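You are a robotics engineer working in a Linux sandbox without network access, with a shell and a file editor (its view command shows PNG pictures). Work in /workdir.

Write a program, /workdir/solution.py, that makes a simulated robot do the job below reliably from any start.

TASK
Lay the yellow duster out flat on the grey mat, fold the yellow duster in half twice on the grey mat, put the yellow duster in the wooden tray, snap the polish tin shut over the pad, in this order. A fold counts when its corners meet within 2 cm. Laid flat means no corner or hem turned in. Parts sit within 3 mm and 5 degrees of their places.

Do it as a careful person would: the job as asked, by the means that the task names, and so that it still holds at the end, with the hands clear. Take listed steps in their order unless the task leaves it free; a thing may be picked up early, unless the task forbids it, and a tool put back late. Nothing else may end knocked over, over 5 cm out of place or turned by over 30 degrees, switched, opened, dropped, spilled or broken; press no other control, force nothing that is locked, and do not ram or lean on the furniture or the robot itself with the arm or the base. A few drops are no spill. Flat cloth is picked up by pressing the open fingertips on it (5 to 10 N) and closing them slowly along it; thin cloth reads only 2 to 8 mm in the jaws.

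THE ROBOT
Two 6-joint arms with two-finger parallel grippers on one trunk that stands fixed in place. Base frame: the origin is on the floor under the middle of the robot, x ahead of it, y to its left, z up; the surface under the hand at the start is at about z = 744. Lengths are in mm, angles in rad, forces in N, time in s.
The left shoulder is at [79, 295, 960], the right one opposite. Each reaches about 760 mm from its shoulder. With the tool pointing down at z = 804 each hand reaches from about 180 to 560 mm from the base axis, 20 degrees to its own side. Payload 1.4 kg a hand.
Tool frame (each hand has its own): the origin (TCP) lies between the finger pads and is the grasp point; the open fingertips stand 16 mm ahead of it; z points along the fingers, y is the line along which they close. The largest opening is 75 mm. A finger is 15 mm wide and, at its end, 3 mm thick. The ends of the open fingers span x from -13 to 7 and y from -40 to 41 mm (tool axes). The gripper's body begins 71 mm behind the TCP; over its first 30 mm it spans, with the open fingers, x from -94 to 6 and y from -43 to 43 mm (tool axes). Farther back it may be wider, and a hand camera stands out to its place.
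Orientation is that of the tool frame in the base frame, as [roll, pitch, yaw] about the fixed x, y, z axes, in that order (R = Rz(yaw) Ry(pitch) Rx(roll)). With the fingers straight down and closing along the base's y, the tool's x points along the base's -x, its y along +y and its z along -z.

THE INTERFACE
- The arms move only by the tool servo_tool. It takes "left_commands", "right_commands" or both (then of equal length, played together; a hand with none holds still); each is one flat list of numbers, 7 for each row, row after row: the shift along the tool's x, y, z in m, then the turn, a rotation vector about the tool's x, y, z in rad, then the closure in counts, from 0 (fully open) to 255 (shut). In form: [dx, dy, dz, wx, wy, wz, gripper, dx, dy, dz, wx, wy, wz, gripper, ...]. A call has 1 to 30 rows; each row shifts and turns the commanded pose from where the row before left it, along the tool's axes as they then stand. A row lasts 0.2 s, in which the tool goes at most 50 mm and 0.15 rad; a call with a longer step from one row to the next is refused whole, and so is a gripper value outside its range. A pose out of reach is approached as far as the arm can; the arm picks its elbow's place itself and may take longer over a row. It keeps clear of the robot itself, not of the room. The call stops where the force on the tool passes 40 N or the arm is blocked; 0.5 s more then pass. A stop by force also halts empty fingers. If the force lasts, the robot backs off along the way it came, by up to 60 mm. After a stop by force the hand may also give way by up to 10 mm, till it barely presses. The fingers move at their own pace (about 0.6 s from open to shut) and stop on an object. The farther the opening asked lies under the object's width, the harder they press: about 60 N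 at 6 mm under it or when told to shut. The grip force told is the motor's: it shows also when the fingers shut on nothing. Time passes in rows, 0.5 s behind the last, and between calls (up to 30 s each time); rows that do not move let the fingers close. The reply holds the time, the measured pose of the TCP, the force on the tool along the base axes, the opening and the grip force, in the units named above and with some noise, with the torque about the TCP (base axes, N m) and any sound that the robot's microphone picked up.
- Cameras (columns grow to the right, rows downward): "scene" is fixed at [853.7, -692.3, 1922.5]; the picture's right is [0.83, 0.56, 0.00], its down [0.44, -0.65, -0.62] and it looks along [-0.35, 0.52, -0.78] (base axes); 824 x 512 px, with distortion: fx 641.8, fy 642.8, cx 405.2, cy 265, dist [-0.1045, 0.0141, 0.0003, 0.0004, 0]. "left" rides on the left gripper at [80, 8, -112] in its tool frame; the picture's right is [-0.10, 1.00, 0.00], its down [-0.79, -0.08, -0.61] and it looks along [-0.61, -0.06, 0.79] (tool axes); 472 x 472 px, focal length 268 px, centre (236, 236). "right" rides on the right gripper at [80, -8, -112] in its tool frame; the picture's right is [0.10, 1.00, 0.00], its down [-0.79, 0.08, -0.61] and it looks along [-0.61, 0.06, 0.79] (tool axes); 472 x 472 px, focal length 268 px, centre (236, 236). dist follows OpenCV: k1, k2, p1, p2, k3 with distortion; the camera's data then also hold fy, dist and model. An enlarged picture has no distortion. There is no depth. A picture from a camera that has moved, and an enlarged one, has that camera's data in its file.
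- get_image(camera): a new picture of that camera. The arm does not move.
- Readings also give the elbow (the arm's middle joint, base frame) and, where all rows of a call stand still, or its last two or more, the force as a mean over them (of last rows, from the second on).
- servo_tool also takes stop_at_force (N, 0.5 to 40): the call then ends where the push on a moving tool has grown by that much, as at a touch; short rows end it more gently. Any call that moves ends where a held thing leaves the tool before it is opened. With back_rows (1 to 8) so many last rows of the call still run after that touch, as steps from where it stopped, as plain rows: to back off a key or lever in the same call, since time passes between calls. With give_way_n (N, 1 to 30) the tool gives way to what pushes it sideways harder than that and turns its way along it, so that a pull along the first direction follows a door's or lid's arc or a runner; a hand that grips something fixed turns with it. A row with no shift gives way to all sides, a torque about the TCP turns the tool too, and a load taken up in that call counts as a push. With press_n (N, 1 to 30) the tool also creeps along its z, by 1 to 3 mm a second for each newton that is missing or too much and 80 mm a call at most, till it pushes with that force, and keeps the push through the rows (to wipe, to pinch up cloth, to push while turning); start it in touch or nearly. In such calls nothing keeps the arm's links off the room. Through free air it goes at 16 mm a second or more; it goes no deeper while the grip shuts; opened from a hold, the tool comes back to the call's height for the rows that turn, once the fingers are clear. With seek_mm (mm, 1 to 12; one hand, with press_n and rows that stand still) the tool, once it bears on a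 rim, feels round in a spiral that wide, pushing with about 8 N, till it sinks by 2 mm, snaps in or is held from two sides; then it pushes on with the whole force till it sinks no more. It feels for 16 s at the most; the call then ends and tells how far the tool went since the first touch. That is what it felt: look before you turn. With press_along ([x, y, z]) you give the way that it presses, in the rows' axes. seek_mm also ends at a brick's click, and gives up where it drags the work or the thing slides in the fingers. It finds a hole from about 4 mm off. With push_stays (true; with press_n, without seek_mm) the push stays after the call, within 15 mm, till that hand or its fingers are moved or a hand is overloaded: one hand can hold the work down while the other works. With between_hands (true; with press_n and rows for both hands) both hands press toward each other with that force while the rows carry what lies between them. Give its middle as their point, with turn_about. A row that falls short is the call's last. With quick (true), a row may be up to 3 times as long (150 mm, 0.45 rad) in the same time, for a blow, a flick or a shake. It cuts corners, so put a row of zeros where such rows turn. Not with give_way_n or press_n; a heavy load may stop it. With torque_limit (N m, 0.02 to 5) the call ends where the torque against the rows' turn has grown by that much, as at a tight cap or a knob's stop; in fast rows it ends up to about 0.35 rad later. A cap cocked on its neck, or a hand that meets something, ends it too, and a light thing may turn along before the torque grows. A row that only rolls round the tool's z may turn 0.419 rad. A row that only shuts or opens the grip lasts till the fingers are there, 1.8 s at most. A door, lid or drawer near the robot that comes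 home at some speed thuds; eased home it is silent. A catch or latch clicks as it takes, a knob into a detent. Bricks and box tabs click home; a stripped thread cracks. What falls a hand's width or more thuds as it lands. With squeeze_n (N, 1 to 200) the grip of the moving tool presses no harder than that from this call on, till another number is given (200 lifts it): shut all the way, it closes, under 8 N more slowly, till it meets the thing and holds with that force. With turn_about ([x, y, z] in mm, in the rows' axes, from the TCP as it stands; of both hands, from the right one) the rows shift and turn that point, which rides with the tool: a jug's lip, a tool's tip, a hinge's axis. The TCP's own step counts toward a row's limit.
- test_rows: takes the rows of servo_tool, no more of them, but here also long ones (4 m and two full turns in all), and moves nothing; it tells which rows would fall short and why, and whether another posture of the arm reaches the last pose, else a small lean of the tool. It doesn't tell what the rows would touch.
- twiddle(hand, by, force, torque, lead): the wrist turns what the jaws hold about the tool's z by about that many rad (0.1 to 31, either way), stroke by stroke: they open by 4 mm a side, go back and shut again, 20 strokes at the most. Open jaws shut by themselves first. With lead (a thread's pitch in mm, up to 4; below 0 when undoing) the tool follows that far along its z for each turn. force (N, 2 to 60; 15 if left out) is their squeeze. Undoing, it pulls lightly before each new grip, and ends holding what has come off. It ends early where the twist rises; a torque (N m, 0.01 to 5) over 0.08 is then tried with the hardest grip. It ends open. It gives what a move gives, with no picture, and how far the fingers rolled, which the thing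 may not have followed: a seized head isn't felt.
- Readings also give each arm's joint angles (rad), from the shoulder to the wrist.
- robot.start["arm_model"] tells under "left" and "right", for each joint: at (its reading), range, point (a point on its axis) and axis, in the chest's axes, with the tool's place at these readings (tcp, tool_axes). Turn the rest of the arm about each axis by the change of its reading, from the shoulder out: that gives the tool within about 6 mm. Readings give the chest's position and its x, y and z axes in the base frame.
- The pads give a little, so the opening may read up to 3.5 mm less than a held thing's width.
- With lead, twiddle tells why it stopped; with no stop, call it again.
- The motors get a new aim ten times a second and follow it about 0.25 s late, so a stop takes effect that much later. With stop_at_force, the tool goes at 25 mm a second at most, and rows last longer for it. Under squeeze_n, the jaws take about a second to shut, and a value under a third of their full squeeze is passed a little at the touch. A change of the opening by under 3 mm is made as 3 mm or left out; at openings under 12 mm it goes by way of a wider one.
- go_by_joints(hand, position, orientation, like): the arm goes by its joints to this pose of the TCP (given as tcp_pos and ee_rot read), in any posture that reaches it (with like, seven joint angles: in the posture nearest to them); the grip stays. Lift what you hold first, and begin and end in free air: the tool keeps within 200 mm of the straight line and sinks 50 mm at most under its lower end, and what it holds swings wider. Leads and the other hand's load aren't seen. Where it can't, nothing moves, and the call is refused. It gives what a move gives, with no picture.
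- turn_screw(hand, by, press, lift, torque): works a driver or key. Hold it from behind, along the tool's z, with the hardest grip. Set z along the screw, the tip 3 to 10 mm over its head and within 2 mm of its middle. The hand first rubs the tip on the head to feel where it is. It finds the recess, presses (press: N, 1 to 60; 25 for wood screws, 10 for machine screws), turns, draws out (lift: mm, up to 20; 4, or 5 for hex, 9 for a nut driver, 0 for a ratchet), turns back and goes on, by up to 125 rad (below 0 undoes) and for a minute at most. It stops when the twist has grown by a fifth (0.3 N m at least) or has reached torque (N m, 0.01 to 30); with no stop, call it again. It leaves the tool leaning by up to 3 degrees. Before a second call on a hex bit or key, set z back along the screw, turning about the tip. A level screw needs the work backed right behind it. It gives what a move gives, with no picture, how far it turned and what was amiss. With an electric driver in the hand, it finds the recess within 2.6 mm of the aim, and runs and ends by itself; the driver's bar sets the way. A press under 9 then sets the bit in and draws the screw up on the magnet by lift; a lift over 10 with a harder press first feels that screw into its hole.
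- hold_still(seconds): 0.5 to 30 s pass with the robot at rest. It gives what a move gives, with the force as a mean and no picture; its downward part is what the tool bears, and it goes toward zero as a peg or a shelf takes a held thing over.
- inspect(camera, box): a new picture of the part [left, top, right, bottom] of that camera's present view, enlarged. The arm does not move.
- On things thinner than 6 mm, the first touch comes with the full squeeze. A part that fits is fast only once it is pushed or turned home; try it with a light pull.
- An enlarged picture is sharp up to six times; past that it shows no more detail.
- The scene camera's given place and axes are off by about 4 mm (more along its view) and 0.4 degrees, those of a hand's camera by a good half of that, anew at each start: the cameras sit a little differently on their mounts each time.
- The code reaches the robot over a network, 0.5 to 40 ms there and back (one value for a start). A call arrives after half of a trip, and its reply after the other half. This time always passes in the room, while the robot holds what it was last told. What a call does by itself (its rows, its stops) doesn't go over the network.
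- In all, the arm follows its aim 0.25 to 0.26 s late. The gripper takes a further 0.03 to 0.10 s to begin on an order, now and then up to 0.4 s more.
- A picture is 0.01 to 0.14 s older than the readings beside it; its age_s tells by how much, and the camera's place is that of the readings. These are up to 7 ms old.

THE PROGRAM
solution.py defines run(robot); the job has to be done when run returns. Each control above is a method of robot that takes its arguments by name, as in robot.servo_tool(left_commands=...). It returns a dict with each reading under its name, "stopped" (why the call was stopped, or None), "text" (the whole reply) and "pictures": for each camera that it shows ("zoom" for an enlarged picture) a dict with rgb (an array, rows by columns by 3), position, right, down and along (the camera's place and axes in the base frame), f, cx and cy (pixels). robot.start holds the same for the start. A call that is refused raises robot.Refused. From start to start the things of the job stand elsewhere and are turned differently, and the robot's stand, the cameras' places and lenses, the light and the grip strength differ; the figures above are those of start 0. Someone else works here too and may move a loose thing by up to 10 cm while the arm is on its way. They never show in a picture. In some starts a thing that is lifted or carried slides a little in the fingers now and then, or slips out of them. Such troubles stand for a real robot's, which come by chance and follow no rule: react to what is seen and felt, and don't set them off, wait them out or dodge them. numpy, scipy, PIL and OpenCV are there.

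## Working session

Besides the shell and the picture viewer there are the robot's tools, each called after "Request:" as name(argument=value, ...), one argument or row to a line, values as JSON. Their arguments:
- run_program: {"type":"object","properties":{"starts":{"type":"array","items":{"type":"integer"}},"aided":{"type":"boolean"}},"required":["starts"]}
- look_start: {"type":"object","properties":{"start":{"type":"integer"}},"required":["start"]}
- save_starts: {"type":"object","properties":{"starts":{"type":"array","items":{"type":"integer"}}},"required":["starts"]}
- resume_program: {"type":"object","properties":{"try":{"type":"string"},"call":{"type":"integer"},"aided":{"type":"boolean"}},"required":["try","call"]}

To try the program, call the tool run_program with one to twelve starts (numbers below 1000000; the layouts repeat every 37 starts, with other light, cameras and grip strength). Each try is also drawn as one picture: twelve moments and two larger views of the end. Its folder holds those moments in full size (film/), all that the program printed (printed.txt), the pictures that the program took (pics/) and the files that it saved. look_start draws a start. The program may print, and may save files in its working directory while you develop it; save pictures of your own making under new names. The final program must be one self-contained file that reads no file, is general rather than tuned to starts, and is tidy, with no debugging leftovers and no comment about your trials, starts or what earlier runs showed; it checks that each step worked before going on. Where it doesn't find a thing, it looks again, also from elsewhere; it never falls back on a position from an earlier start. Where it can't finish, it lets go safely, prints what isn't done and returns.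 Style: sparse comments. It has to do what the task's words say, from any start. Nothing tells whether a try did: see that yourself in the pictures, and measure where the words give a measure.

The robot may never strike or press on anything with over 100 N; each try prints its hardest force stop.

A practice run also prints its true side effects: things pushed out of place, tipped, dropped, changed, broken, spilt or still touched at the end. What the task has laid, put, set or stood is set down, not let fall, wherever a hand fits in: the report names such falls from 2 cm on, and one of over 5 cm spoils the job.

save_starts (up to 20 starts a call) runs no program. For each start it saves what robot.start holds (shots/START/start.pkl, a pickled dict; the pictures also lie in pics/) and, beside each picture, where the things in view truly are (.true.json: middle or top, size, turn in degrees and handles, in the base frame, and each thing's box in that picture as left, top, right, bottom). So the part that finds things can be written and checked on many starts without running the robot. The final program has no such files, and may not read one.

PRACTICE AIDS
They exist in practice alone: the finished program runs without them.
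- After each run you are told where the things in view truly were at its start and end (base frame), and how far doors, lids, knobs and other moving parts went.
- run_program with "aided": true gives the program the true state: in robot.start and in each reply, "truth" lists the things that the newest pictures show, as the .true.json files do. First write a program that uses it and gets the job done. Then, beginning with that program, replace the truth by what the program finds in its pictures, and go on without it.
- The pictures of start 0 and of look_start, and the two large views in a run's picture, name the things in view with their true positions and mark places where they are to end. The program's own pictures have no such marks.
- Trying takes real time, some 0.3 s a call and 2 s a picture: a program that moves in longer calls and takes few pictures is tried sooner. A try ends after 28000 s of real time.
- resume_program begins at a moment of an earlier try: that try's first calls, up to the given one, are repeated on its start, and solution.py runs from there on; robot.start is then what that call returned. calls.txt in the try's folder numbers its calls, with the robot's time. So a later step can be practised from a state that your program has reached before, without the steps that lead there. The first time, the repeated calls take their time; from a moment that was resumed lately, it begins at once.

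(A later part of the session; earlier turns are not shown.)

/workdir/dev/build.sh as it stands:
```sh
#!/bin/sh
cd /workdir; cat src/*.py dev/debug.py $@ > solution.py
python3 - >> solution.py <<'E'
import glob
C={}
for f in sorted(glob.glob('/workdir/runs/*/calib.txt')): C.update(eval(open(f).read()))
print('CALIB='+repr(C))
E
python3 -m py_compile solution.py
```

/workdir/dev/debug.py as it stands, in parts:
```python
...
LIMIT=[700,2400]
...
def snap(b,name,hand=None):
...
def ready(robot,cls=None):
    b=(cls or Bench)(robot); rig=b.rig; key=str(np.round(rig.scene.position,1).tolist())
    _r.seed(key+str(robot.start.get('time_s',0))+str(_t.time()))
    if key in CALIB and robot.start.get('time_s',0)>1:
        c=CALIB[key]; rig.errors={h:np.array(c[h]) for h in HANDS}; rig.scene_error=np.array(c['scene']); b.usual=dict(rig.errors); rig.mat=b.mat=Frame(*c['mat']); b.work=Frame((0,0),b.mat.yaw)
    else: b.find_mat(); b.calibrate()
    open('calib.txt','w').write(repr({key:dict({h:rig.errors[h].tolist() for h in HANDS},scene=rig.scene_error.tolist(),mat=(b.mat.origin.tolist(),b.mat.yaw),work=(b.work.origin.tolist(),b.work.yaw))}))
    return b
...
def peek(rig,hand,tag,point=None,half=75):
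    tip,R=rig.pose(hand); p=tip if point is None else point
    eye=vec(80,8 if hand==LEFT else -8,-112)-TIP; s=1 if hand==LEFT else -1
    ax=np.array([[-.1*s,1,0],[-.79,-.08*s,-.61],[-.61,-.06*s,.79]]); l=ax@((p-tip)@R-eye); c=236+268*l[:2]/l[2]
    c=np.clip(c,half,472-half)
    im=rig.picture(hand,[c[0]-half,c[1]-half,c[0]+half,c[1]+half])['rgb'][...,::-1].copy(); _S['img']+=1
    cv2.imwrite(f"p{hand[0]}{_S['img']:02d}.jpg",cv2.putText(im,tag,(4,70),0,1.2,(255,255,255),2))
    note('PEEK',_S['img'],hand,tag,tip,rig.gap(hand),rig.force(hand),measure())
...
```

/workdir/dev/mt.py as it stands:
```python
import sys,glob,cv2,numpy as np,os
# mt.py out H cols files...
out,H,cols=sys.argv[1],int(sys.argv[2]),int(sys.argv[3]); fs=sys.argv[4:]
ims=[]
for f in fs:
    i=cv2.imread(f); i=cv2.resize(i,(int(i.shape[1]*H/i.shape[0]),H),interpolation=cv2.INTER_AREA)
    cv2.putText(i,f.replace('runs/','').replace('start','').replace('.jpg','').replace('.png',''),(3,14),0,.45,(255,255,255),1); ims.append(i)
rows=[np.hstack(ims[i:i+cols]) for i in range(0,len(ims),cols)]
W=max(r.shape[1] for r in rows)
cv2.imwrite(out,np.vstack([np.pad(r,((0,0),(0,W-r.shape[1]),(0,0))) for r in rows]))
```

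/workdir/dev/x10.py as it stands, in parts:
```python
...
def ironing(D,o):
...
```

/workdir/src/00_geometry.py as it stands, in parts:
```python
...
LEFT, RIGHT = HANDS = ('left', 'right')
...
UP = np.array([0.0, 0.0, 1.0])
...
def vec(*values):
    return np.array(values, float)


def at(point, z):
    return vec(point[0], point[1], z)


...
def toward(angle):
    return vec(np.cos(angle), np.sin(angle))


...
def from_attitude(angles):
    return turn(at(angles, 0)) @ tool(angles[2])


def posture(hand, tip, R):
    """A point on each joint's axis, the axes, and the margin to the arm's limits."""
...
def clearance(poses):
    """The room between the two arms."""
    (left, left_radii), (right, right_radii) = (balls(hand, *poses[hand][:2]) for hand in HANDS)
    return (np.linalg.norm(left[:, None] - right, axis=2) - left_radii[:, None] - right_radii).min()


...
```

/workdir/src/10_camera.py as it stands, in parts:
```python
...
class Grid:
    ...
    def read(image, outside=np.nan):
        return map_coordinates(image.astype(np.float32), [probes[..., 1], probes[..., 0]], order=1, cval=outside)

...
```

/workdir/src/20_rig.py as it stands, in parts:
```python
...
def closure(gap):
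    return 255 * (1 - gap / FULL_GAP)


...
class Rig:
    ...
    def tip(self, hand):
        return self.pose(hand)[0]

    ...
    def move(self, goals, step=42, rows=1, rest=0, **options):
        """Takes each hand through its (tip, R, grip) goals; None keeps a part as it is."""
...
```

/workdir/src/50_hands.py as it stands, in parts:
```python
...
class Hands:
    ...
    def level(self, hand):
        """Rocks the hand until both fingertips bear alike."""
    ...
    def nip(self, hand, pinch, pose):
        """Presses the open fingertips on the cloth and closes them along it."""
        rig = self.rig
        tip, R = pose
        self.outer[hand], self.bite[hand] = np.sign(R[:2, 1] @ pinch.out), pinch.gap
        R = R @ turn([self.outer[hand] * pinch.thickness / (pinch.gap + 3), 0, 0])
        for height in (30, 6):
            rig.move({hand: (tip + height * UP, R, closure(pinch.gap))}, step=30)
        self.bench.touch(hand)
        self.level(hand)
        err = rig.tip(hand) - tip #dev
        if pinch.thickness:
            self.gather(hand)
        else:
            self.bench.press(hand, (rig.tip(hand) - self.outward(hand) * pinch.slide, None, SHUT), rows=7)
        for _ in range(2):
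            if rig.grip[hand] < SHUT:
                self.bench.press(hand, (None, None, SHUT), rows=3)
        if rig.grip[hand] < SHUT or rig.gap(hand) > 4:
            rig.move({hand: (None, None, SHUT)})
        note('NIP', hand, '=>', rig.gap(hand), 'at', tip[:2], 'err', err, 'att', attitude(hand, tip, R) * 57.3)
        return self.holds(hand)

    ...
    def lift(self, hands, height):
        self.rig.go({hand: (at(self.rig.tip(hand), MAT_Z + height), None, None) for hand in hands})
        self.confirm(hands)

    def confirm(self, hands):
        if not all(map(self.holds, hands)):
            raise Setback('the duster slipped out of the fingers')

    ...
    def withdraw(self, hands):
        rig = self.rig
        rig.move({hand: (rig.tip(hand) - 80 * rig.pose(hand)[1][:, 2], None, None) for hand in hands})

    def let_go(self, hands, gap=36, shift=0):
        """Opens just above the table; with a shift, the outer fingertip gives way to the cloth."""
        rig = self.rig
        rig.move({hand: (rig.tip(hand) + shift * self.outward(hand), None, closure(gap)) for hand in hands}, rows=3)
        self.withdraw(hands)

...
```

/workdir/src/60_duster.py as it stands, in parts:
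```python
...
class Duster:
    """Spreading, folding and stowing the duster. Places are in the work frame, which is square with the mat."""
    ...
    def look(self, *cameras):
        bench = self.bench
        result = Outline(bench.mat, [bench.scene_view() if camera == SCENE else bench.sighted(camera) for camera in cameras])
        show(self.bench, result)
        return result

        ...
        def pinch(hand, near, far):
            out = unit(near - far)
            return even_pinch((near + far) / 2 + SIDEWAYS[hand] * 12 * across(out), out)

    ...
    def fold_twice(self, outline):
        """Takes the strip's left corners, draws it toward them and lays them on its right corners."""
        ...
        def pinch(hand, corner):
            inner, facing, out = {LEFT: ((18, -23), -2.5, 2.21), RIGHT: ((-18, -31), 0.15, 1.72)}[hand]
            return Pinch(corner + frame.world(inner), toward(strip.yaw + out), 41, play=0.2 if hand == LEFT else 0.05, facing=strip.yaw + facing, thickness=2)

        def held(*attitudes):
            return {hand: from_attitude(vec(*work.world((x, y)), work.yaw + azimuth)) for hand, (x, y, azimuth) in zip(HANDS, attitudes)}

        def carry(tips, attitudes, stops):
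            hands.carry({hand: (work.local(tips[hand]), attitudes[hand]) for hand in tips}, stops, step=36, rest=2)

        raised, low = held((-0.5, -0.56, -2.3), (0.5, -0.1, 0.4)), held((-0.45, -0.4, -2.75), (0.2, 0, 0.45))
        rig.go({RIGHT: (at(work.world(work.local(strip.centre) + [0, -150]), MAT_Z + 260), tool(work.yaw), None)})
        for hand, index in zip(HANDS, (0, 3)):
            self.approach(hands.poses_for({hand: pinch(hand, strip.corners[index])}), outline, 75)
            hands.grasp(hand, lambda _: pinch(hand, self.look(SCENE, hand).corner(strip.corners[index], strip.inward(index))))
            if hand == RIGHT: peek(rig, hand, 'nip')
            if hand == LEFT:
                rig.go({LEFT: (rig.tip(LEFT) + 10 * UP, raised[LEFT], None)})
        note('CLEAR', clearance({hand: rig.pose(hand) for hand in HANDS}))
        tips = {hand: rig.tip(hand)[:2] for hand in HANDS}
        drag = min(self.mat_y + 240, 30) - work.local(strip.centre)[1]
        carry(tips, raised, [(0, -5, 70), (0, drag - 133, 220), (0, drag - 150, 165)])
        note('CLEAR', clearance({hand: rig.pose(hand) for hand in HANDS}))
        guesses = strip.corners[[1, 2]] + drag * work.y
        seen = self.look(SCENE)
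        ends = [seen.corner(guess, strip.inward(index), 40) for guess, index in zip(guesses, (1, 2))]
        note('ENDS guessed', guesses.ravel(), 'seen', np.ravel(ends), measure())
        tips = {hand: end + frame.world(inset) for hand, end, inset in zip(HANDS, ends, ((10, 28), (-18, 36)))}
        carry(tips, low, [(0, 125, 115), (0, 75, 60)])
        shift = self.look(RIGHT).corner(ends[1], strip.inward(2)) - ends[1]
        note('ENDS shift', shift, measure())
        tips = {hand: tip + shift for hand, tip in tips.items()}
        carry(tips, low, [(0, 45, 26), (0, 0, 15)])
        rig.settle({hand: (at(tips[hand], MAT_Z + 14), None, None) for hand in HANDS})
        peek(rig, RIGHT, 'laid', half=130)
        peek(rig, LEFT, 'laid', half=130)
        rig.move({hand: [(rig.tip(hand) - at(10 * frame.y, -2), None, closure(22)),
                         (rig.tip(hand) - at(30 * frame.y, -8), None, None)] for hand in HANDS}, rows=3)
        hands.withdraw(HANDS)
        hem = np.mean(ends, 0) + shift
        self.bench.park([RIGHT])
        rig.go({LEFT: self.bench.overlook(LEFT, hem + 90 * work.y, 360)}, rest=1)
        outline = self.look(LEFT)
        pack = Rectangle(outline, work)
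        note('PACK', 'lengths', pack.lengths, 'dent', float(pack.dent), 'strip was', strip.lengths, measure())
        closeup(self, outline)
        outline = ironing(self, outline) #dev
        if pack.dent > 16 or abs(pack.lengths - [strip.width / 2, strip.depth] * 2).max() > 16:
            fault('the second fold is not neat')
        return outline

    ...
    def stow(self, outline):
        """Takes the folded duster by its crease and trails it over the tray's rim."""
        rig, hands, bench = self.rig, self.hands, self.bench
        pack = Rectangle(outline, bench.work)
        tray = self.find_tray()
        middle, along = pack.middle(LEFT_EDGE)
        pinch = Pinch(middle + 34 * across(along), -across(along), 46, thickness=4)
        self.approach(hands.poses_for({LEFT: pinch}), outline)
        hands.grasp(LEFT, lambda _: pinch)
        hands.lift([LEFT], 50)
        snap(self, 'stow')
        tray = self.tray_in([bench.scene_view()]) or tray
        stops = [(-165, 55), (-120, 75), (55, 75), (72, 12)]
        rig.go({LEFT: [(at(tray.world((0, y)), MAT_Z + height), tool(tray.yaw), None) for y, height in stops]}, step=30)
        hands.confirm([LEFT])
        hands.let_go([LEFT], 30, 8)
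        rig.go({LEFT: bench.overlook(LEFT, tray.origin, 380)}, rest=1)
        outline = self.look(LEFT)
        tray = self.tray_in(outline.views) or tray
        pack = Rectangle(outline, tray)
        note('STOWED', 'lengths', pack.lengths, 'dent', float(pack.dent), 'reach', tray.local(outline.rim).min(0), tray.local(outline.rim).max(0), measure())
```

View /workdir/view/a.jpg

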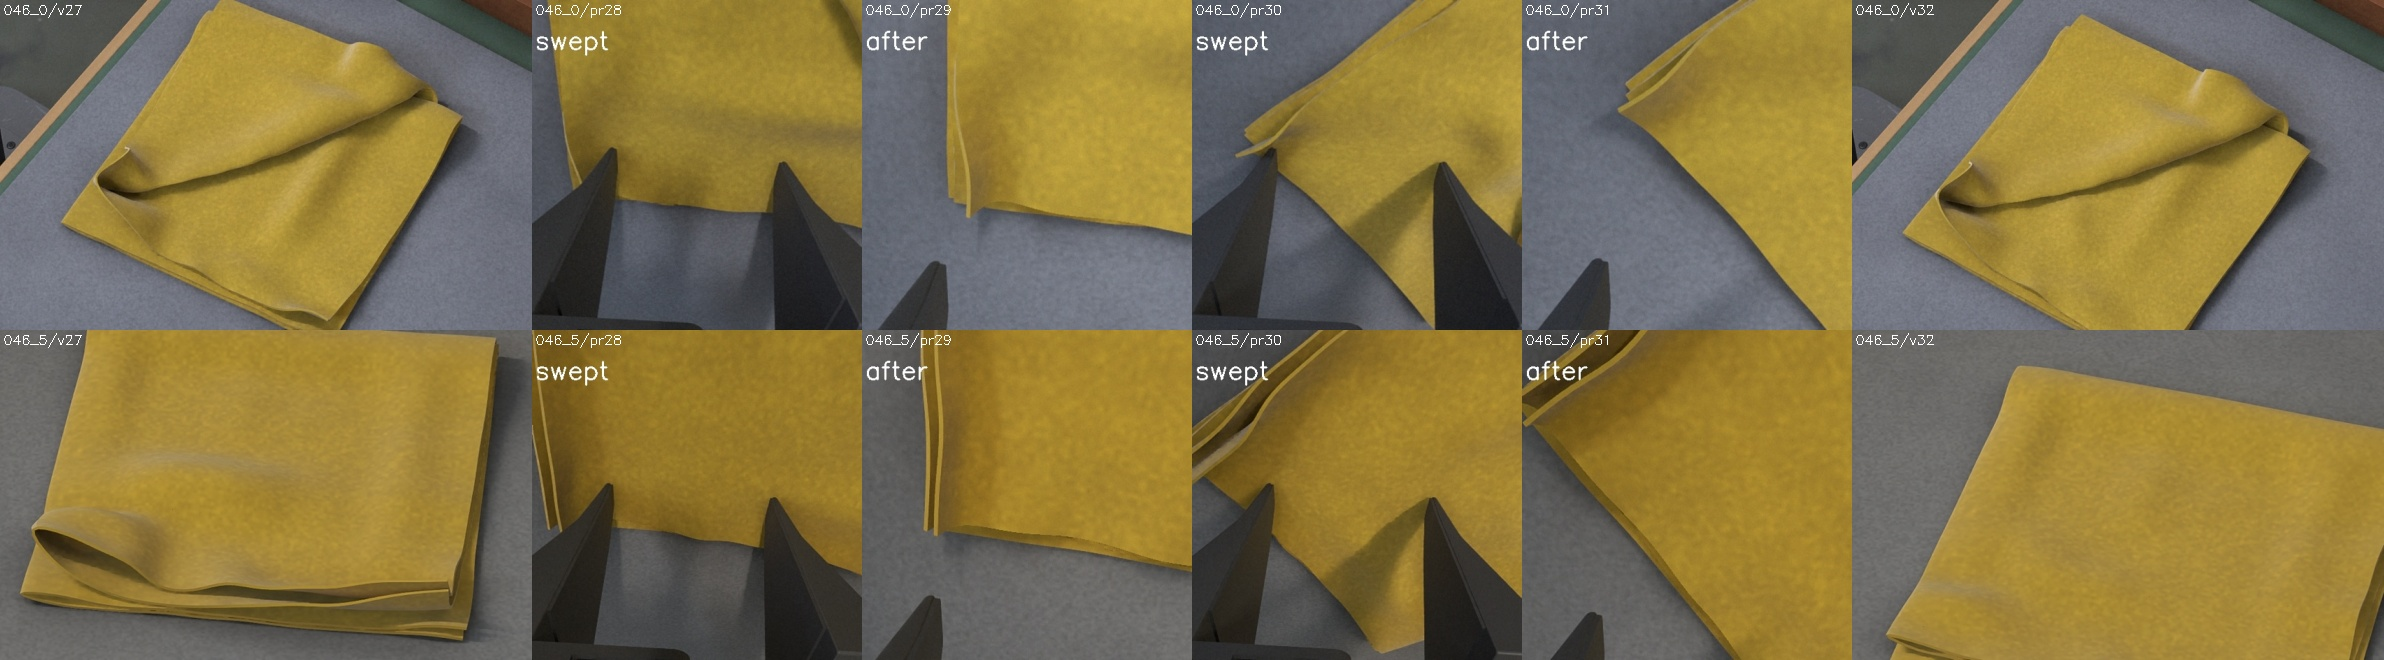

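```bash
cd /workdir && for r in 046_start0 046_start5 045_start0 045_start10 045_start19 045_start29; do echo == $r; grep -E "^STRIP" runs/$r/log.txt | sed -E 's/.*TRUE//' | cut -c1-100; awk '/^STRIP/{f=1} /^PEEK/{if(f){print; exit}} f&&/^NIP left/{g=1; next} g' runs/$r/log.txt | grep -E "uneven|gather|NIP|PEEK|sighted" | sed -E 's/pairs.*//' | cut -c1-170; done
```

```text
== 046_start0
 [[526, 29, 746], [527, 27, 745], [518, -331, 745], [520, -328, 745]] pairs [2. 2. 4. 4.] all 360 to
  sighted right 44 [ 1.2 -2.7 -0.2] [-0.4 -0.2  0.2]
  sighted right 43 [ 1.  -2.7 -0.3] [-0.4 -0.2  0.3]
   uneven -0.5 slope -2.51
   uneven 0.29 slope -2.08
   gather 31.7 lead 4.0 lag -0.43 slope 1.11
   gather 22.8 lead 3.7 lag -0.34 slope 0.19
   gather 11.3 lead 3.46 lag 0.4 slope -0.23
   gather 2.1 lead 3.74 lag -0.11 slope -1.2
NIP right => 2.1 at [516.   19.5] err [-0.7 -1.3 -0. ] att [ -0.  -20.2   7. ]
PEEK 21 right nip [520.   -1.1 744.7] 2.1 [-1.7  3.2  9.4] TRUE [[519, 6, 758], [526, 32, 745], [518, -326, 745], [520, -322, 745]] 
== 046_start5
 [[519, 19, 745], [519, 17, 751], [518, -337, 752], [517, -338, 746]] pairs [6. 6. 6. 6.] all 357 to
  sighted right 36 [0.9 0.6 0.5] [ 0.1 -0.3  0.3]
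  sighted right 36 [0.8 0.6 0.6] [ 0.  -0.3  0.3]
   uneven 0.5 slope -2.53
   uneven -0.99 slope -3.3
   gather 31.0 lead 4.0 lag 0.29 slope 2.34
   gather 21.8 lead 4.2 lag -0.58 slope 1.71
   gather 11.6 lead 3.8 lag -0.65 slope 1.11
   gather 6.3 lead 3.34 lag -1.18 slope 0.57
NIP right => 6.3 at [504.8  15. ] err [ 0.3  0.2 -2.2] att [ -0.  -17.4   8.3]
PEEK 21 right nip [510.4  -2.6 742.3] 6.3 [0.2 3.6 8.6] TRUE [[516, -6, 746], [513, -6, 748], [519, -334, 752], [517, -336, 746]] 
== 045_start0
 [[523, 32, 751], [523, 34, 745], [515, -326, 745], [516, -318, 745]] pairs [6. 6. 8. 8.] all 360 to
  sighted right 43 [ 1.1 -2.6 -1. ] [-0.2 -0.2  0.4]
  sighted right 43 [ 0.9 -2.4 -1.2] [-0.3 -0.2  0.5]
   uneven 0.0 slope -2.6
   gather 31.9 lead 4.0 lag -0.53 slope 2.11
   gather 20.1 lead 3.63 lag -0.29 slope 1.47
   gather 11.2 lead 3.42 lag 0.23 slope 1.04
   gather 2.3 lead 3.59 lag 1.91 slope 0.07
NIP right => 2.3 at [511.9  23. ] err [ 0.6 -0.8 -1.3] att [ -0.2 -20.2   6.5]
PEEK 21 right nip [518.9   5.4 743.9] 2.3 [-0.9  3.4  9.1] TRUE [[496, 10, 765], [509, 12, 746], [521, -315, 745], [522, -307, 745]] 
== 045_start10
 [[530, 15, 748], [529, 16, 745], [527, -343, 745], [526, -338, 750]] pairs [3. 3. 7. 7.] all 359 to
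  sighted right 23 [ 0.4 -1.1 -0.1] [-0.1 -0.   0.1]
  sighted right 23 [ 0.4 -1.1 -0.1] [-0.1 -0.   0.1]
   uneven 0.8 slope -1.93
   uneven 0.93 slope -2.94
   uneven 0.99 slope -4.05
   uneven 0.77 slope -5.08
   uneven 0.96 slope -6.12
   gather 32.8 lead 4.0 lag 1.32 slope 6.22
   gather 22.7 lead 4.92 lag 3.68 slope 4.03
   gather 12.3 lead 7.5 lag -4.95 slope 3.31
   gather 2.5 lead 4.03 lag -7.16 slope 4.04
NIP right => 2.5 at [508.4   8.7] err [ 0.6 -0.6 -1. ] att [  0.1 -17.4   8.6]
PEEK 21 right nip [516.6 -17.8 745.2] 2.5 [-0.4  3.4 10.7] TRUE [[522, -12, 753], [528, -12, 750], [531, -332, 745], [531, -325, 751]] 
== 045_start19
 [[553, 35, 757], [550, -312, 746], [548, -315, 745], [555, 44, 747]] pairs [14.  4.  4. 14.] all 35
  sighted right 34 [ 1.5 -1.5 -1.3] [-0.2 -0.3  0.1]
  sighted right 35 [ 1.3 -1.3 -1.3] [-0.2 -0.2  0.2]
   uneven 1.2 slope -1.75
   uneven -0.31 slope -2.65
   gather 31.2 lead 4.0 lag 0.94 slope 2.14
   gather 21.1 lead 4.66 lag 0.06 slope 0.76
   gather 11.7 lead 4.7 lag -0.28 slope 0.12
   gather 3.6 lead 4.51 lag -0.25 slope -1.02
NIP right => 3.6 at [540.5  24.4] err [ 2.9 -1.4  1.3] att [  0.8 -25.9   7.1]
PEEK 24 right nip [549.6   4.7 746.2] 3.6 [-1.3  3.3  9. ] TRUE [[545, 13, 766], [551, -309, 746], [549, -311, 745], [550, 24, 747]] 
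== 045_start29
 [[529, -337, 747], [525, -338, 745], [534, 20, 745], [518, 2, 764]] pairs [ 5.  5. 31. 31.] all 358
  sighted right 33 [ 0.2 -1.  -0.9] [-0.1  0.   0. ]
  sighted right 33 [ 0.3 -1.  -0.9] [-0.1 -0.   0. ]
   uneven 0.78 slope -2.14
   uneven -0.07 slope -2.79
   gather 31.0 lead 4.0 lag -0.58 slope 2.57
   gather 21.0 lead 3.6 lag -0.72 slope 1.97
   gather 11.1 lead 3.09 lag -1.15 slope 1.47
   gather 2.2 lead 2.29 lag -0.3 slope 1.09
NIP right => 2.2 at [512.2  18.1] err [ 1.  -1.2 -2.1] att [ -0.1 -17.4   8. ]
PEEK 22 right nip [517.3  -2.4 743. ] 2.2 [-1.4  0.8  8.8] TRUE [[530, -333, 746], [526, -336, 745], [525, 9, 745], [520, -7, 774]] 
```

```bash
cd /workdir && for r in 028 030 031 032 035 036; do echo == $r; grep -E "^(NIP|PEEK|SNAP.*corners|PACK)" runs/${r}_start0/log.txt | tail -7 | sed -E 's/pairs.*//' | cut -c1-190; done; ls runs/032_start0/*.jpg runs/030_start0/*.jpg | tr '\n' ' '; grep -h "^STOW=\|^BITE" runs/03[0-2]_start0/solution.py 2>/dev/null
```

```text
== 028
SNAP 5 half corners [[626, 25, 789], [611, 28, 783], [611, -330, 789], [613, -316, 794]] open 0.09 top 965.0 [615.8  13.5 947.7] [ 617.4 -316.   947.6]
NIP left => 1.8 at [ 450.5 -149.7] err [1.1 1.1 6.9] att [ -1.5 -34.3  -2.5]
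SNAP 9 nipped corners [[542, -5, 751], [528, 22, 745], [512, -331, 745], [512, -317, 747]] open 0.47 top 767.0 [ 457.2 -153.2  750.7] [ 330.7 -332.3 1039.5]
SNAP 10 quarter corners [[504, -148, 763], [516, 23, 745], [509, -330, 745], [515, -146, 767]] open 0.27 top 942.0 [ 456.3 -151.7  934.9] [ 330.7 -332.3 1039.5]
PACK lengths [178.4 195.  304.6 122.6] dent 33.58 strip was [356.6 176.8 352.6 172.5] TRUE [[460, -185, 746], [402, -14, 745], [525, -293, 745], [473, -192, 745]] 
NIP left => 5.0 at [442.4 -30. ] err [-0.5 -0.3  4.1] att [ 1.1 -5.6 11.2]
SNAP 13 low corners [[463, -183, 745], [402, -14, 745], [530, -286, 745], [477, -185, 745]] open 0.25 top 803.0 [446.9 -49.2 784.7] [ 330.2 -331.7 1039.6]
== 030
NIP right => 3.3 at [ 519.9 -150.6] err [-0.2  1.8 -1.5] att [31.5 -1.1 87.9]
PEEK 5 right far [ 507.5 -146.2  744. ] 3.3 [ 1.8 -1.1  8.4] TRUE [[519, 15, 752], [522, 20, 745], [529, -308, 745], [526, -300, 747]] 
SNAP 6 quarter corners [[519, -227, 812], [509, -234, 792], [520, -262, 808], [514, -260, 821]] open 0.13 top 960.0 [ 381.7 -198.3  945.4] [ 502.7 -216.6  943.4]
SNAP 7 laid corners [[541, -69, 745], [536, -89, 745], [535, -116, 745], [531, -110, 747]] open 0.26 top 775.0 [377.7  45.7 758. ] [510.2  47.7 758.9]
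PACK lengths [184.3 177.1 186.4 173.5] dent 6.31 strip was [356.5 176.6 352.6 172.6] TRUE [[541, -70, 745], [535, -90, 745], [534, -117, 745], [530, -111, 747]] 
NIP left => 7.5 at [454.2  48.2] err [-1.8 -1.4  1.9] att [ 0.3 -2.9  5.7]
SNAP 10 low corners [[541, -70, 745], [535, -90, 745], [533, -117, 745], [529, -110, 747]] open 0.24 top 802.0 [454.9  27.8 784.9] [ 332.2 -331.  1040. ]
== 031
NIP left => 1.9 at [ 361.1 -163.4] err [ 0.2 -2.9  4.8] att [-31.5   1.5 -92.7]
NIP right => 2.0 at [ 523.9 -162.7] err [-1.2  2.1 -1.1] att [31.5 -1.1 87.9]
PEEK 4 right far [ 521.1 -155.8  745.6] 2.0 [ 3.5 -1.  10.4] TRUE [[515, 20, 752], [518, 25, 745], [522, -325, 745], [520, -316, 747]] 
SNAP 5 quarter corners [[537, -176, 776], [528, -204, 764], [495, -226, 758], [508, -264, 795]] open 0.15 top 930.0 [ 372.2 -196.3  920.2] [ 516.9 -199.   917.6]
PEEK 6 right hang [ 516.9 -199.   917.6] 2.0 [-0.9 -0.7 -0.7] TRUE [[537, -163, 776], [528, -203, 764], [494, -217, 757], [508, -263, 795]] 
PEEK 7 right laid [521.3  48.2 756.2] 1.9 [-3.2 -1.7  0.3] TRUE [[547, -69, 745], [545, -82, 747], [517, -123, 745], [523, -110, 745]] 
PACK lengths [173.7 196.2 186.8 173. ] dent 22.34 strip was [356.6 176.5 352.6 172.6] TRUE [[547, -69, 745], [545, -83, 747], [516, -123, 745], [522, -111, 745]] 
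== 032
NIP left => 2.4 at [ 365.1 -163.5] err [-0.8  0.2  3. ] att [-20.    1.  -92.7]
NIP right => 2.0 at [ 521.8 -154.7] err [-0.4  1.1 -0.3] att [-0.1 -2.9 -2.1]
PEEK 4 right far [ 521.1 -153.7  743.8] 2.0 [ 1.9  0.8 10. ] TRUE [[520, 9, 751], [516, 23, 745], [513, -328, 745], [522, -305, 745]] 
SNAP 5 quarter corners [[529, -166, 760], [455, -100, 745], [437, -229, 745], [484, -222, 763]] open 0.16 top 933.0 [ 382.5 -197.1  919.2] [ 518.8 -197.9  913.9]
PEEK 6 right hang [ 518.8 -197.9  913.9] 2.0 [2.8 0.5 0.1] TRUE [[529, -159, 761], [455, -100, 745], [437, -229, 745], [483, -216, 763]] 
PEEK 7 right laid [524.8  47.9 762.9] 2.0 [-3.6 -2.3  1.2] TRUE [[544, -83, 747], [454, -94, 745], [438, -147, 749], [527, -102, 745]] 
PACK lengths [178.9 215.7 230.3 163.5] dent 62.49 strip was [356.6 176.6 352.7 172.6] TRUE [[543, -83, 747], [454, -94, 745], [439, -145, 750], [525, -99, 745]] 
== 035
NIP left => 2.6 at [365.5  23.4] err [0.4 1.8 3.9] att [  -1.9    2.1 -137.3]
NIP right => 2.5 at [523.4  25.1] err [ 0.9 -0.3  0.6] att [  5.1 -19.4  14.6]
PEEK 6 right nip [532.4  16.8 745.2] 2.5 [0.3 2.1 9.5] TRUE [[523, 23, 760], [528, 28, 749], [513, -321, 745], [512, -312, 747]] 
PEEK 8 right laid [ 513.3 -122.3  754.5] 2.4 [ 0.5 -0.2  0.6] TRUE [[509, -118, 767], [317, 15, 760], [500, -163, 745], [498, -153, 747]] 
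PEEK 9 right swept [ 511.4 -157.7  752.7] 30.2 [ 2.7 -0.1  0. ] TRUE [[510, -155, 770], [308, -4, 757], [501, -165, 745], [499, -161, 747]] 
PACK lengths [191.8 188.4 170.9 182.7] dent 7.19 strip was [356.6 176.5 352.6 172.5] TRUE [[503, -164, 760], [309, 12, 751], [498, -168, 745], [496, -163, 747]] 
== 036
NIP left => 2.6 at [365.5  23.3] err [0.6 1.8 4.1] att [  -1.9    2.1 -137.3]
NIP right => 3.2 at [523.2  18.6] err [ 0.3 -0.4  0.1] att [  5.1 -19.4  14.6]
PEEK 6 right nip [529.2   8.5 744.9] 3.2 [-0.9  3.5  9.4] TRUE [[519, 15, 756], [523, 17, 749], [514, -321, 745], [515, -311, 747]] 
PEEK 8 right laid [ 502.2 -130.8  754.6] 1.8 [1.2 0.  0.7] TRUE [[497, -125, 765], [329, 13, 765], [507, -161, 745], [507, -151, 747]] 
PEEK 9 right swept [ 499.8 -177.7  753.3] 30.2 [ 2.4  0.6 -0.6] TRUE [[494, -164, 765], [319, -14, 766], [508, -171, 745], [508, -165, 747]] 
PACK lengths [177.8 181.5 159.5 184. ] dent 10.86 strip was [356.6 176.5 352.5 172.5] TRUE [[485, -151, 785], [320, -4, 765], [505, -174, 745], [505, -168, 747]] 
runs/030_start0/pl03.jpg runs/030_start0/pr05.jpg runs/030_start0/v01.jpg runs/030_start0/v02.jpg runs/030_start0/v04.jpg runs/030_start0/v06.jpg runs/030_start0/v07.jpg runs/030_start0/v08.jpg runs/030_start0/v09.jpg runs/030_start0/v10.jpg runs/030_start0/v11.jpg runs/032_start0/pr04.jpg runs/032_start0/pr06.jpg runs/032_start0/pr07.jpg runs/032_start0/v01.jpg runs/032_start0/v02.jpg runs/032_start0/v03.jpg runs/032_start0/v05.jpg runs/032_start0/v08.jpg runs/032_start0/v09.jpg STOW=('low',); BITE=28; BIAS=0
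STOW=('low',); BITE=28; BIAS=12; TILT=.55; TENSION=0; FAR='scoop'
BITE=20
STOW=('low',); BITE=28; BIAS=12; TILT=.55; TENSION=0; FAR='scoop'
```

```bash
cd /workdir && cat > dev/t28.py <<'E'
import sys; sys.argv=['x']
exec(''.join(open(f'/workdir/src/{n}.py').read() for n in ('00_geometry','10_camera','20_rig')))
np.set_printoptions(precision=2,suppress=True,linewidth=200)
def A(x,y,az): return from_attitude(vec(x,y,az))
for x in (500,535):
  for lean in (0.5,0.8,1.0):
    for ly in (0,-0.2):
      for az in (0.45,0.2,0):
        R=A(lean,ly,az)
        print(x,lean,ly,az,[round(posture(RIGHT,vec(x,y,744+z),R)[2],2) for y,z in ((10,70),(50,220),(-20,115),(-110,12))],'closing',R[:,1],'fingers',R[:,2])
print()
RR=A(.8,-.1,.3)
for att in ((-0.45,-0.4,-2.75),(0,-0.5,-2.75),(0.3,-.5,-2.75),(0.5,-.6,-2.75),(.5,-.6,-2.4),(.5,-.6,0),(.3,-.7,0),(0.5,-0.4,-0.5),(0.5,-0.6,-1.0)):
    L=A(*att)
    print(att,[(round(posture(LEFT,vec(360,y,744+z),L)[2],2),round(clearance({LEFT:(vec(360,y,744+z),L),RIGHT:(vec(505,y,744+z),RR)}))) for y,z in ((10,70),(50,220),(-20,115),(-120,12))],L[:,1])
E
python3 dev/t28.py; grep -E "^  #" runs/046_start5/log.txt | awk '{print $1,$2,$3}' | sed -n '116,126p' | tr '\n' ' '; grep -n -B7 "^STRIP" runs/046_start5/log.txt | cut -c1-60
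```

```text
500 0.5 0 0.45 [0.02, -0.29, 0.02, 0.23] closing [-0.43  0.79  0.43] fingers [ 0.    0.48 -0.88]
500 0.5 0 0.2 [0.03, -0.28, 0.03, 0.22] closing [-0.2   0.86  0.47] fingers [ 0.    0.48 -0.88]
500 0.5 0 0 [0.04, -0.26, 0.04, 0.22] closing [0.   0.88 0.48] fingers [ 0.    0.48 -0.88]
500 0.5 -0.2 0.45 [0.25, -0.09, 0.25, 0.48] closing [-0.47  0.81  0.35] fingers [ 0.19  0.48 -0.86]
500 0.5 -0.2 0.2 [0.26, -0.08, 0.26, 0.47] closing [-0.24  0.87  0.43] fingers [ 0.19  0.48 -0.86]
500 0.5 -0.2 0 [0.27, -0.06, 0.27, 0.48] closing [-0.05  0.88  0.48] fingers [ 0.19  0.48 -0.86]
500 0.8 0 0.45 [0.19, -0.08, 0.18, 0.29] closing [-0.43  0.63  0.65] fingers [ 0.    0.72 -0.7 ]
500 0.8 0 0.2 [0.18, -0.07, 0.18, 0.27] closing [-0.2   0.68  0.7 ] fingers [ 0.    0.72 -0.7 ]
500 0.8 0 0 [0.19, -0.05, 0.19, 0.27] closing [0.   0.7  0.72] fingers [ 0.    0.72 -0.7 ]
500 0.8 -0.2 0.45 [0.42, 0.14, 0.42, 0.55] closing [-0.49  0.66  0.56] fingers [ 0.18  0.71 -0.68]
500 0.8 -0.2 0.2 [0.42, 0.14, 0.42, 0.53] closing [-0.27  0.7   0.66] fingers [ 0.18  0.71 -0.68]
500 0.8 -0.2 0 [0.42, 0.16, 0.42, 0.52] closing [-0.08  0.7   0.71] fingers [ 0.18  0.71 -0.68]
500 1.0 0 0.45 [0.28, 0.07, 0.28, 0.31] closing [-0.43  0.49  0.76] fingers [ 0.    0.84 -0.54]
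500 1.0 0 0.2 [0.27, 0.08, 0.27, 0.28] closing [-0.2   0.53  0.82] fingers [ 0.    0.84 -0.54]
500 1.0 0 0 [0.28, 0.09, 0.27, 0.27] closing [0.   0.54 0.84] fingers [ 0.    0.84 -0.54]
500 1.0 -0.2 0.45 [0.52, 0.28, 0.52, 0.57] closing [-0.51  0.53  0.68] fingers [ 0.17  0.84 -0.52]
500 1.0 -0.2 0.2 [0.5, 0.29, 0.51, 0.55] closing [-0.28  0.55  0.79] fingers [ 0.17  0.84 -0.52]
500 1.0 -0.2 0 [0.5, 0.3, 0.51, 0.53] closing [-0.09  0.54  0.84] fingers [ 0.17  0.84 -0.52]
535 0.5 0 0.45 [-0.14, -0.43, -0.14, 0.06] closing [-0.43  0.79  0.43] fingers [ 0.    0.48 -0.88]
535 0.5 0 0.2 [-0.13, -0.42, -0.13, 0.05] closing [-0.2   0.86  0.47] fingers [ 0.    0.48 -0.88]
535 0.5 0 0 [-0.12, -0.4, -0.12, 0.05] closing [0.   0.88 0.48] fingers [ 0.    0.48 -0.88]
535 0.5 -0.2 0.45 [0.09, -0.23, 0.1, 0.31] closing [-0.47  0.81  0.35] fingers [ 0.19  0.48 -0.86]
535 0.5 -0.2 0.2 [0.1, -0.22, 0.1, 0.3] closing [-0.24  0.87  0.43] fingers [ 0.19  0.48 -0.86]
535 0.5 -0.2 0 [0.11, -0.2, 0.11, 0.3] closing [-0.05  0.88  0.48] fingers [ 0.19  0.48 -0.86]
535 0.8 0 0.45 [0.02, -0.23, 0.01, 0.11] closing [-0.43  0.63  0.65] fingers [ 0.    0.72 -0.7 ]
535 0.8 0 0.2 [0.01, -0.22, 0.01, 0.1] closing [-0.2   0.68  0.7 ] fingers [ 0.    0.72 -0.7 ]
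535 0.8 0 0 [0.02, -0.2, 0.02, 0.09] closing [0.   0.7  0.72] fingers [ 0.    0.72 -0.7 ]
535 0.8 -0.2 0.45 [0.26, -0.01, 0.25, 0.38] closing [-0.49  0.66  0.56] fingers [ 0.18  0.71 -0.68]
535 0.8 -0.2 0.2 [0.25, -0.01, 0.25, 0.36] closing [-0.27  0.7   0.66] fingers [ 0.18  0.71 -0.68]
535 0.8 -0.2 0 [0.26, 0.01, 0.25, 0.35] closing [-0.08  0.7   0.71] fingers [ 0.18  0.71 -0.68]
535 1.0 0 0.45 [0.11, -0.09, 0.1, 0.13] closing [-0.43  0.49  0.76] fingers [ 0.    0.84 -0.54]
535 1.0 0 0.2 [0.1, -0.08, 0.09, 0.1] closing [-0.2   0.53  0.82] fingers [ 0.    0.84 -0.54]
535 1.0 0 0 [0.1, -0.07, 0.1, 0.09] closing [0.   0.54 0.84] fingers [ 0.    0.84 -0.54]
535 1.0 -0.2 0.45 [0.35, 0.13, 0.35, 0.4] closing [-0.51  0.53  0.68] fingers [ 0.17  0.84 -0.52]
535 1.0 -0.2 0.2 [0.33, 0.13, 0.34, 0.37] closing [-0.28  0.55  0.79] fingers [ 0.17  0.84 -0.52]
535 1.0 -0.2 0 [0.33, 0.14, 0.34, 0.36] closing [-0.09  0.54  0.84] fingers [ 0.17  0.84 -0.52]

(-0.45, -0.4, -2.75) [(np.float64(0.18), 79), (np.float64(0.1), 79), (np.float64(0.23), 79), (np.float64(0.35), 79)] [ 0.27 -0.8   0.53]
(0, -0.5, -2.75) [(np.float64(0.3), 71), (np.float64(0.23), 71), (np.float64(0.34), 71), (0.26, 71)] [ 0.33 -0.92  0.18]
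(0.3, -0.5, -2.75) [(0.35, 56), (np.float64(0.35), 56), (0.32, 54), (0.03, 56)] [ 0.4  -0.91 -0.08]
(0.5, -0.6, -2.75) [(0.3, 46), (np.float64(0.19), 44), (0.27, 41), (-0.16, 46)] [ 0.45 -0.87 -0.21]
(0.5, -0.6, -2.4) [(0.31, 53), (np.float64(0.17), 29), (0.23, 32), (-0.24, 53)] [ 0.67 -0.75  0.03]
(0.5, -0.6, 0) [(0.34, 6), (np.float64(0.08), 6), (0.15, -5), (-0.24, 3)] [-0.14  0.88  0.45]
(0.3, -0.7, 0) [(0.44, 30), (np.float64(0.46), 30), (0.41, 30), (0.06, 30)] [-0.1   0.96  0.27]
(0.5, -0.4, -0.5) [(0.15, -22), (np.float64(-0.17), -21), (np.float64(-0.27), -34), (-0.41, -21)] [0.36 0.73 0.59]
(0.5, -0.6, -1.0) [(0.24, 4), (np.float64(0.06), 4), (np.float64(0.07), -15), (-0.36, 4)] [0.62 0.36 0.7 ]
#173 servo_tool t=217.0 #174 servo_tool t=218.6 #175 servo_tool t=220.1 #176 servo_tool t=222.7 #178 servo_tool t=223.7 #180 servo_tool t=226.3 #181 servo_tool t=227.8 #182 servo_tool t=229.4 #183 servo_tool t=232.1 #185 servo_tool t=233.1 #187 servo_tool t=235.7 145-  #117 servo_tool t=146.6 w=323 12  l[351, 11, 770] F[1,
146-  #118 servo_tool t=147.8 w=328 3  l[334, 15, 770] F[1, 
147-  #119 servo_tool t=148.7 w=331 2  l[332, 15, 849] F[0, 
148-  #120 servo_tool t=151.7 w=334 12  l[248, 100, 1087] F[
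149-  sighted left 112 [-1.3  2.2 -1.6] [ 0.6 -0.  -0.1]
150-  sighted right 79 [-5.3  0.1  2.3] [-0.1 -0.3  0.2]
151-VIEW 16 #123 t=152 A=0.51 corners [[519, 19, 745], [519,
152:STRIP lengths [358.1 169.9 354.4 171.3] dent 4.45 flat w
```

```bash
cd /workdir && python3 - <<'E'
p='src/60_duster.py'; s=open(p).read()
s=s.replace("RIGHT: ((-18, -31), 0.15, 1.72)}[hand]","RIGHT: ((-INSET, -BITE), 0.15, 1.72)}[hand]")
s=s.replace("toward(strip.yaw + out), 41, play=0.2 if hand == LEFT else 0.05, facing=strip.yaw + facing, thickness=2)","toward(strip.yaw + out), 41 if hand == LEFT else BITE + 11, play=0.2 if hand == LEFT else 0.05, facing=strip.yaw + facing, thickness=2 if hand == LEFT else SLOPE)")
s=s.replace("raised, low = held((-0.5, -0.56, -2.3), (0.5, -0.1, 0.4)), held((-0.45, -0.4, -2.75), (0.2, 0, 0.45))","raised, low = held((-0.5, -0.56, -2.3), (LEAN, -0.15, 0.3)), held((-0.45, -0.4, -2.75), (LEAN, -0.1, 0.15))")
s=s.replace("((10, 28), (-18, 36))","((10, 28), (-INSET, LAND))")
old=s[s.index("        rig.move({hand: [(rig.tip(hand) - at(10 * frame.y, -2)"):s.index("        hands.withdraw(HANDS)\n        hem =")]
new='''        rig.move({LEFT: [(rig.tip(LEFT) - at(10 * frame.y, -2), None, closure(22)), (rig.tip(LEFT) - at(30 * frame.y, -8), None, None)],
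                  RIGHT: [(rig.tip(RIGHT) + 3 * UP, None, closure(14)), (rig.tip(RIGHT) - at(40 * frame.y, -5), None, None)]}, rows=3)
        peek(rig, RIGHT, 'freed', half=130)
'''
s=s.replace(old,new)
s=s.replace("        outline = ironing(self, outline) #dev\n","")
s=s.replace("        snap(self, 'stow')\n","        peek(rig, LEFT, 'lifted', half=200)\n")
s=s.replace("        hands.lift([LEFT], 50)\n","        peek(rig, LEFT, 'nip', half=200)\n        hands.lift([LEFT], 50)\n")
s=s.replace("        hands.confirm([LEFT])\n        hands.let_go([LEFT], 30, 8)","        hands.confirm([LEFT])\n        peek(rig, LEFT, 'down', half=200)\n        hands.let_go([LEFT], 30, 8)")
open(p,'w').write(s)
p='src/50_hands.py'; s=open(p).read()
s=s.replace("        self.level(hand)\n        err","        if pinch.thickness < 3.5:\n            self.level(hand)\n        err")
s=s.replace("thickness=4)","thickness=4)")
open(p,'w').write(s)
E
cat > dev/f2.sh <<'E'
#!/bin/sh
cd /workdir; cat > dev/plan.py <<F
BITE=26; LAND=29; INSET=16; SLOPE=4; LEAN=0.9; STOW=True
$1
def main(robot):
    LIMIT[:]=[900,2400]
    b=ready(robot); d=Duster(b)
    o=d.fold_twice(d.look(*HANDS))
    if STOW: d.stow(o)
F
dev/build.sh dev/plan.py
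E
cat > dev/pf.sh <<'E'
#!/bin/sh
cd /workdir; for r in $@; do grep -E "^(NIP|PEEK|PACK|STRIP|STOWED|SETB)|short|Setback|Error" runs/${r}/log.txt | sed -E 's/pairs \[[^]]*\]//; s/ err .*//; s/strip was \[[^]]*\]//; s/ reach.*TRUE/ TRUE/' | cut -c1-200; done; python3 dev/mt.py view/a.jpg 380 5 $(for r in $@; do (ls runs/${r}/p[lr][0-9]*.jpg; grep ^SNAP runs/${r}/log.txt | awk -v r=$r '{printf "runs/%s/v%02d.jpg\n",r,$2}') | awk -F/ '{n=$3; gsub(/[^0-9]/,"",n); print n, $0}' | sort -n | cut -d' ' -f2; done)
E
dev/f2.sh ""
```

```text
(no output)
```

Request:
resume_program(
  try="046_start5",
  call=120,
  aided=true,
)

```text
start 5: the program ran to its end; ended at 231 s after 72 calls; force stops 0; side effects: none; picture: runs/047_start5/film.png
truly, at the start (base frame, mm): yellow duster middle [335.0, 16.0, 763.0], its own corners [[310.0, 67.0, 745.0], [239.0, -24.0, 745.0], [318.0, -130.0, 769.0], [449.0, 93.0, 749.0]], 32% lying open; grey mat top [495.0, -125.0, 744.0], turned -90.0 degrees; wooden tray top [510.0, 270.0, 746.0], turned -90.0 degrees; polish tin middle [334.0, 260.0, 763.0], turned -91.0 degrees; round pad middle [269.0, 171.0, 748.0], turned -172.0 degrees; polish tin lid middle [342.0, 363.0, 746.0], turned -3.0 degrees; wooden tray middle [510.0, 270.0, 755.0], turned -90.0 degrees
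truly, at the end (base frame, mm): yellow duster middle [499.0, 296.0, 752.0], its own corners [[424.0, 349.0, 763.0], [595.0, 202.0, 749.0], [576.0, 200.0, 752.0], [577.0, 201.0, 747.0]], 26% lying open; grey mat top [495.0, -125.0, 744.0], turned -90.0 degrees; wooden tray top [510.0, 270.0, 746.0], turned -90.0 degrees; polish tin middle [334.0, 260.0, 763.0], turned -91.0 degrees; round pad middle [269.0, 171.0, 748.0], turned -172.0 degrees; polish tin lid middle [342.0, 363.0, 746.0], turned -3.0 degrees; wooden tray middle [510.0, 270.0, 755.0], turned -90.0 degrees; left chest side middle [495.0, -505.0, 813.0], turned -90.0 degrees; chest cover board middle [345.0, -565.0, 757.0], turned -90.0 degrees; chest partition middle [495.0, -565.0, 796.0], turned -90.0 degrees; right chest side middle [495.0, -625.0, 813.0], turned -90.0 degrees; board holder middle [520.0, -565.0, 751.0], turned -90.0 degrees; chest backboard middle [576.0, -565.0, 789.0], turned -90.0 degrees
```

```bash
cd /workdir && dev/pf.sh $(ls runs | tail -1)
```

```text
NIP left => 2.0 at [356.3  15.4]
NIP right => 8.6 at [509.   17.3]
PEEK 6 right nip [514.8   0.1 742.6] 8.6 [-1.8  4.   7.8] TRUE [[520, -1, 746], [521, -2, 762], [519, -334, 752], [518, -336, 746]]  all 335 top 762.0
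PEEK 9 right laid [ 516.  -133.1  758. ] 8.6 [-7.1  1.4  0.6] TRUE [[347, -3, 755], [525, -145, 775], [527, -163, 752], [526, -163, 745]]  all 241 top 785.0
PEEK 10 left laid [ 365.9 -144.   758.1] 2.0 [ 5.9 -0.7  1.2] TRUE [[347, -3, 755], [525, -145, 775], [527, -163, 752], [526, -163, 745]]  all 241 top 785.0
PEEK 11 right freed [ 530.6 -173.3  762.3] 14.5 [-2.9  0.3 -0.4] TRUE [[347, -10, 760], [541, -161, 759], [527, -164, 750], [526, -163, 745]]  all 246 top 783.0
PACK lengths [176.6 191.9 183.9 182.7] dent 8.74  TRUE [[347, -10, 760], [541, -161, 759], [527, -164, 750], [526, -163, 745]]  all 246 top 783.0
NIP left => 4.0 at [435.8  -2.7]
PEEK 15 left nip [435.1 -24.8 742.6] 4.0 [ 0.9  2.8 10.2] TRUE [[353, -30, 783], [541, -160, 759], [527, -163, 749], [527, -163, 745]]  all 230 top 783.0
PEEK 16 left lifted [438.5 -30.6 785.6] 3.6 [ 0.  -0.3 -0.6] TRUE [[347, -49, 802], [541, -159, 759], [527, -162, 749], [527, -162, 745]]  all 227 top 820.0
PEEK 17 left down [512.6 347.6 757.8] 3.6 [1.8 0.1 1. ] TRUE [[426, 334, 785], [594, 201, 748], [576, 199, 751], [576, 201, 747]]  all 217 top 796.0
STOWED lengths [180.3 195.1 184.7 186.5] dent 7.7 TRUE [[424, 349, 763], [595, 202, 749], [576, 200, 752], [577, 201, 747]]  all 226 top 787.0
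```

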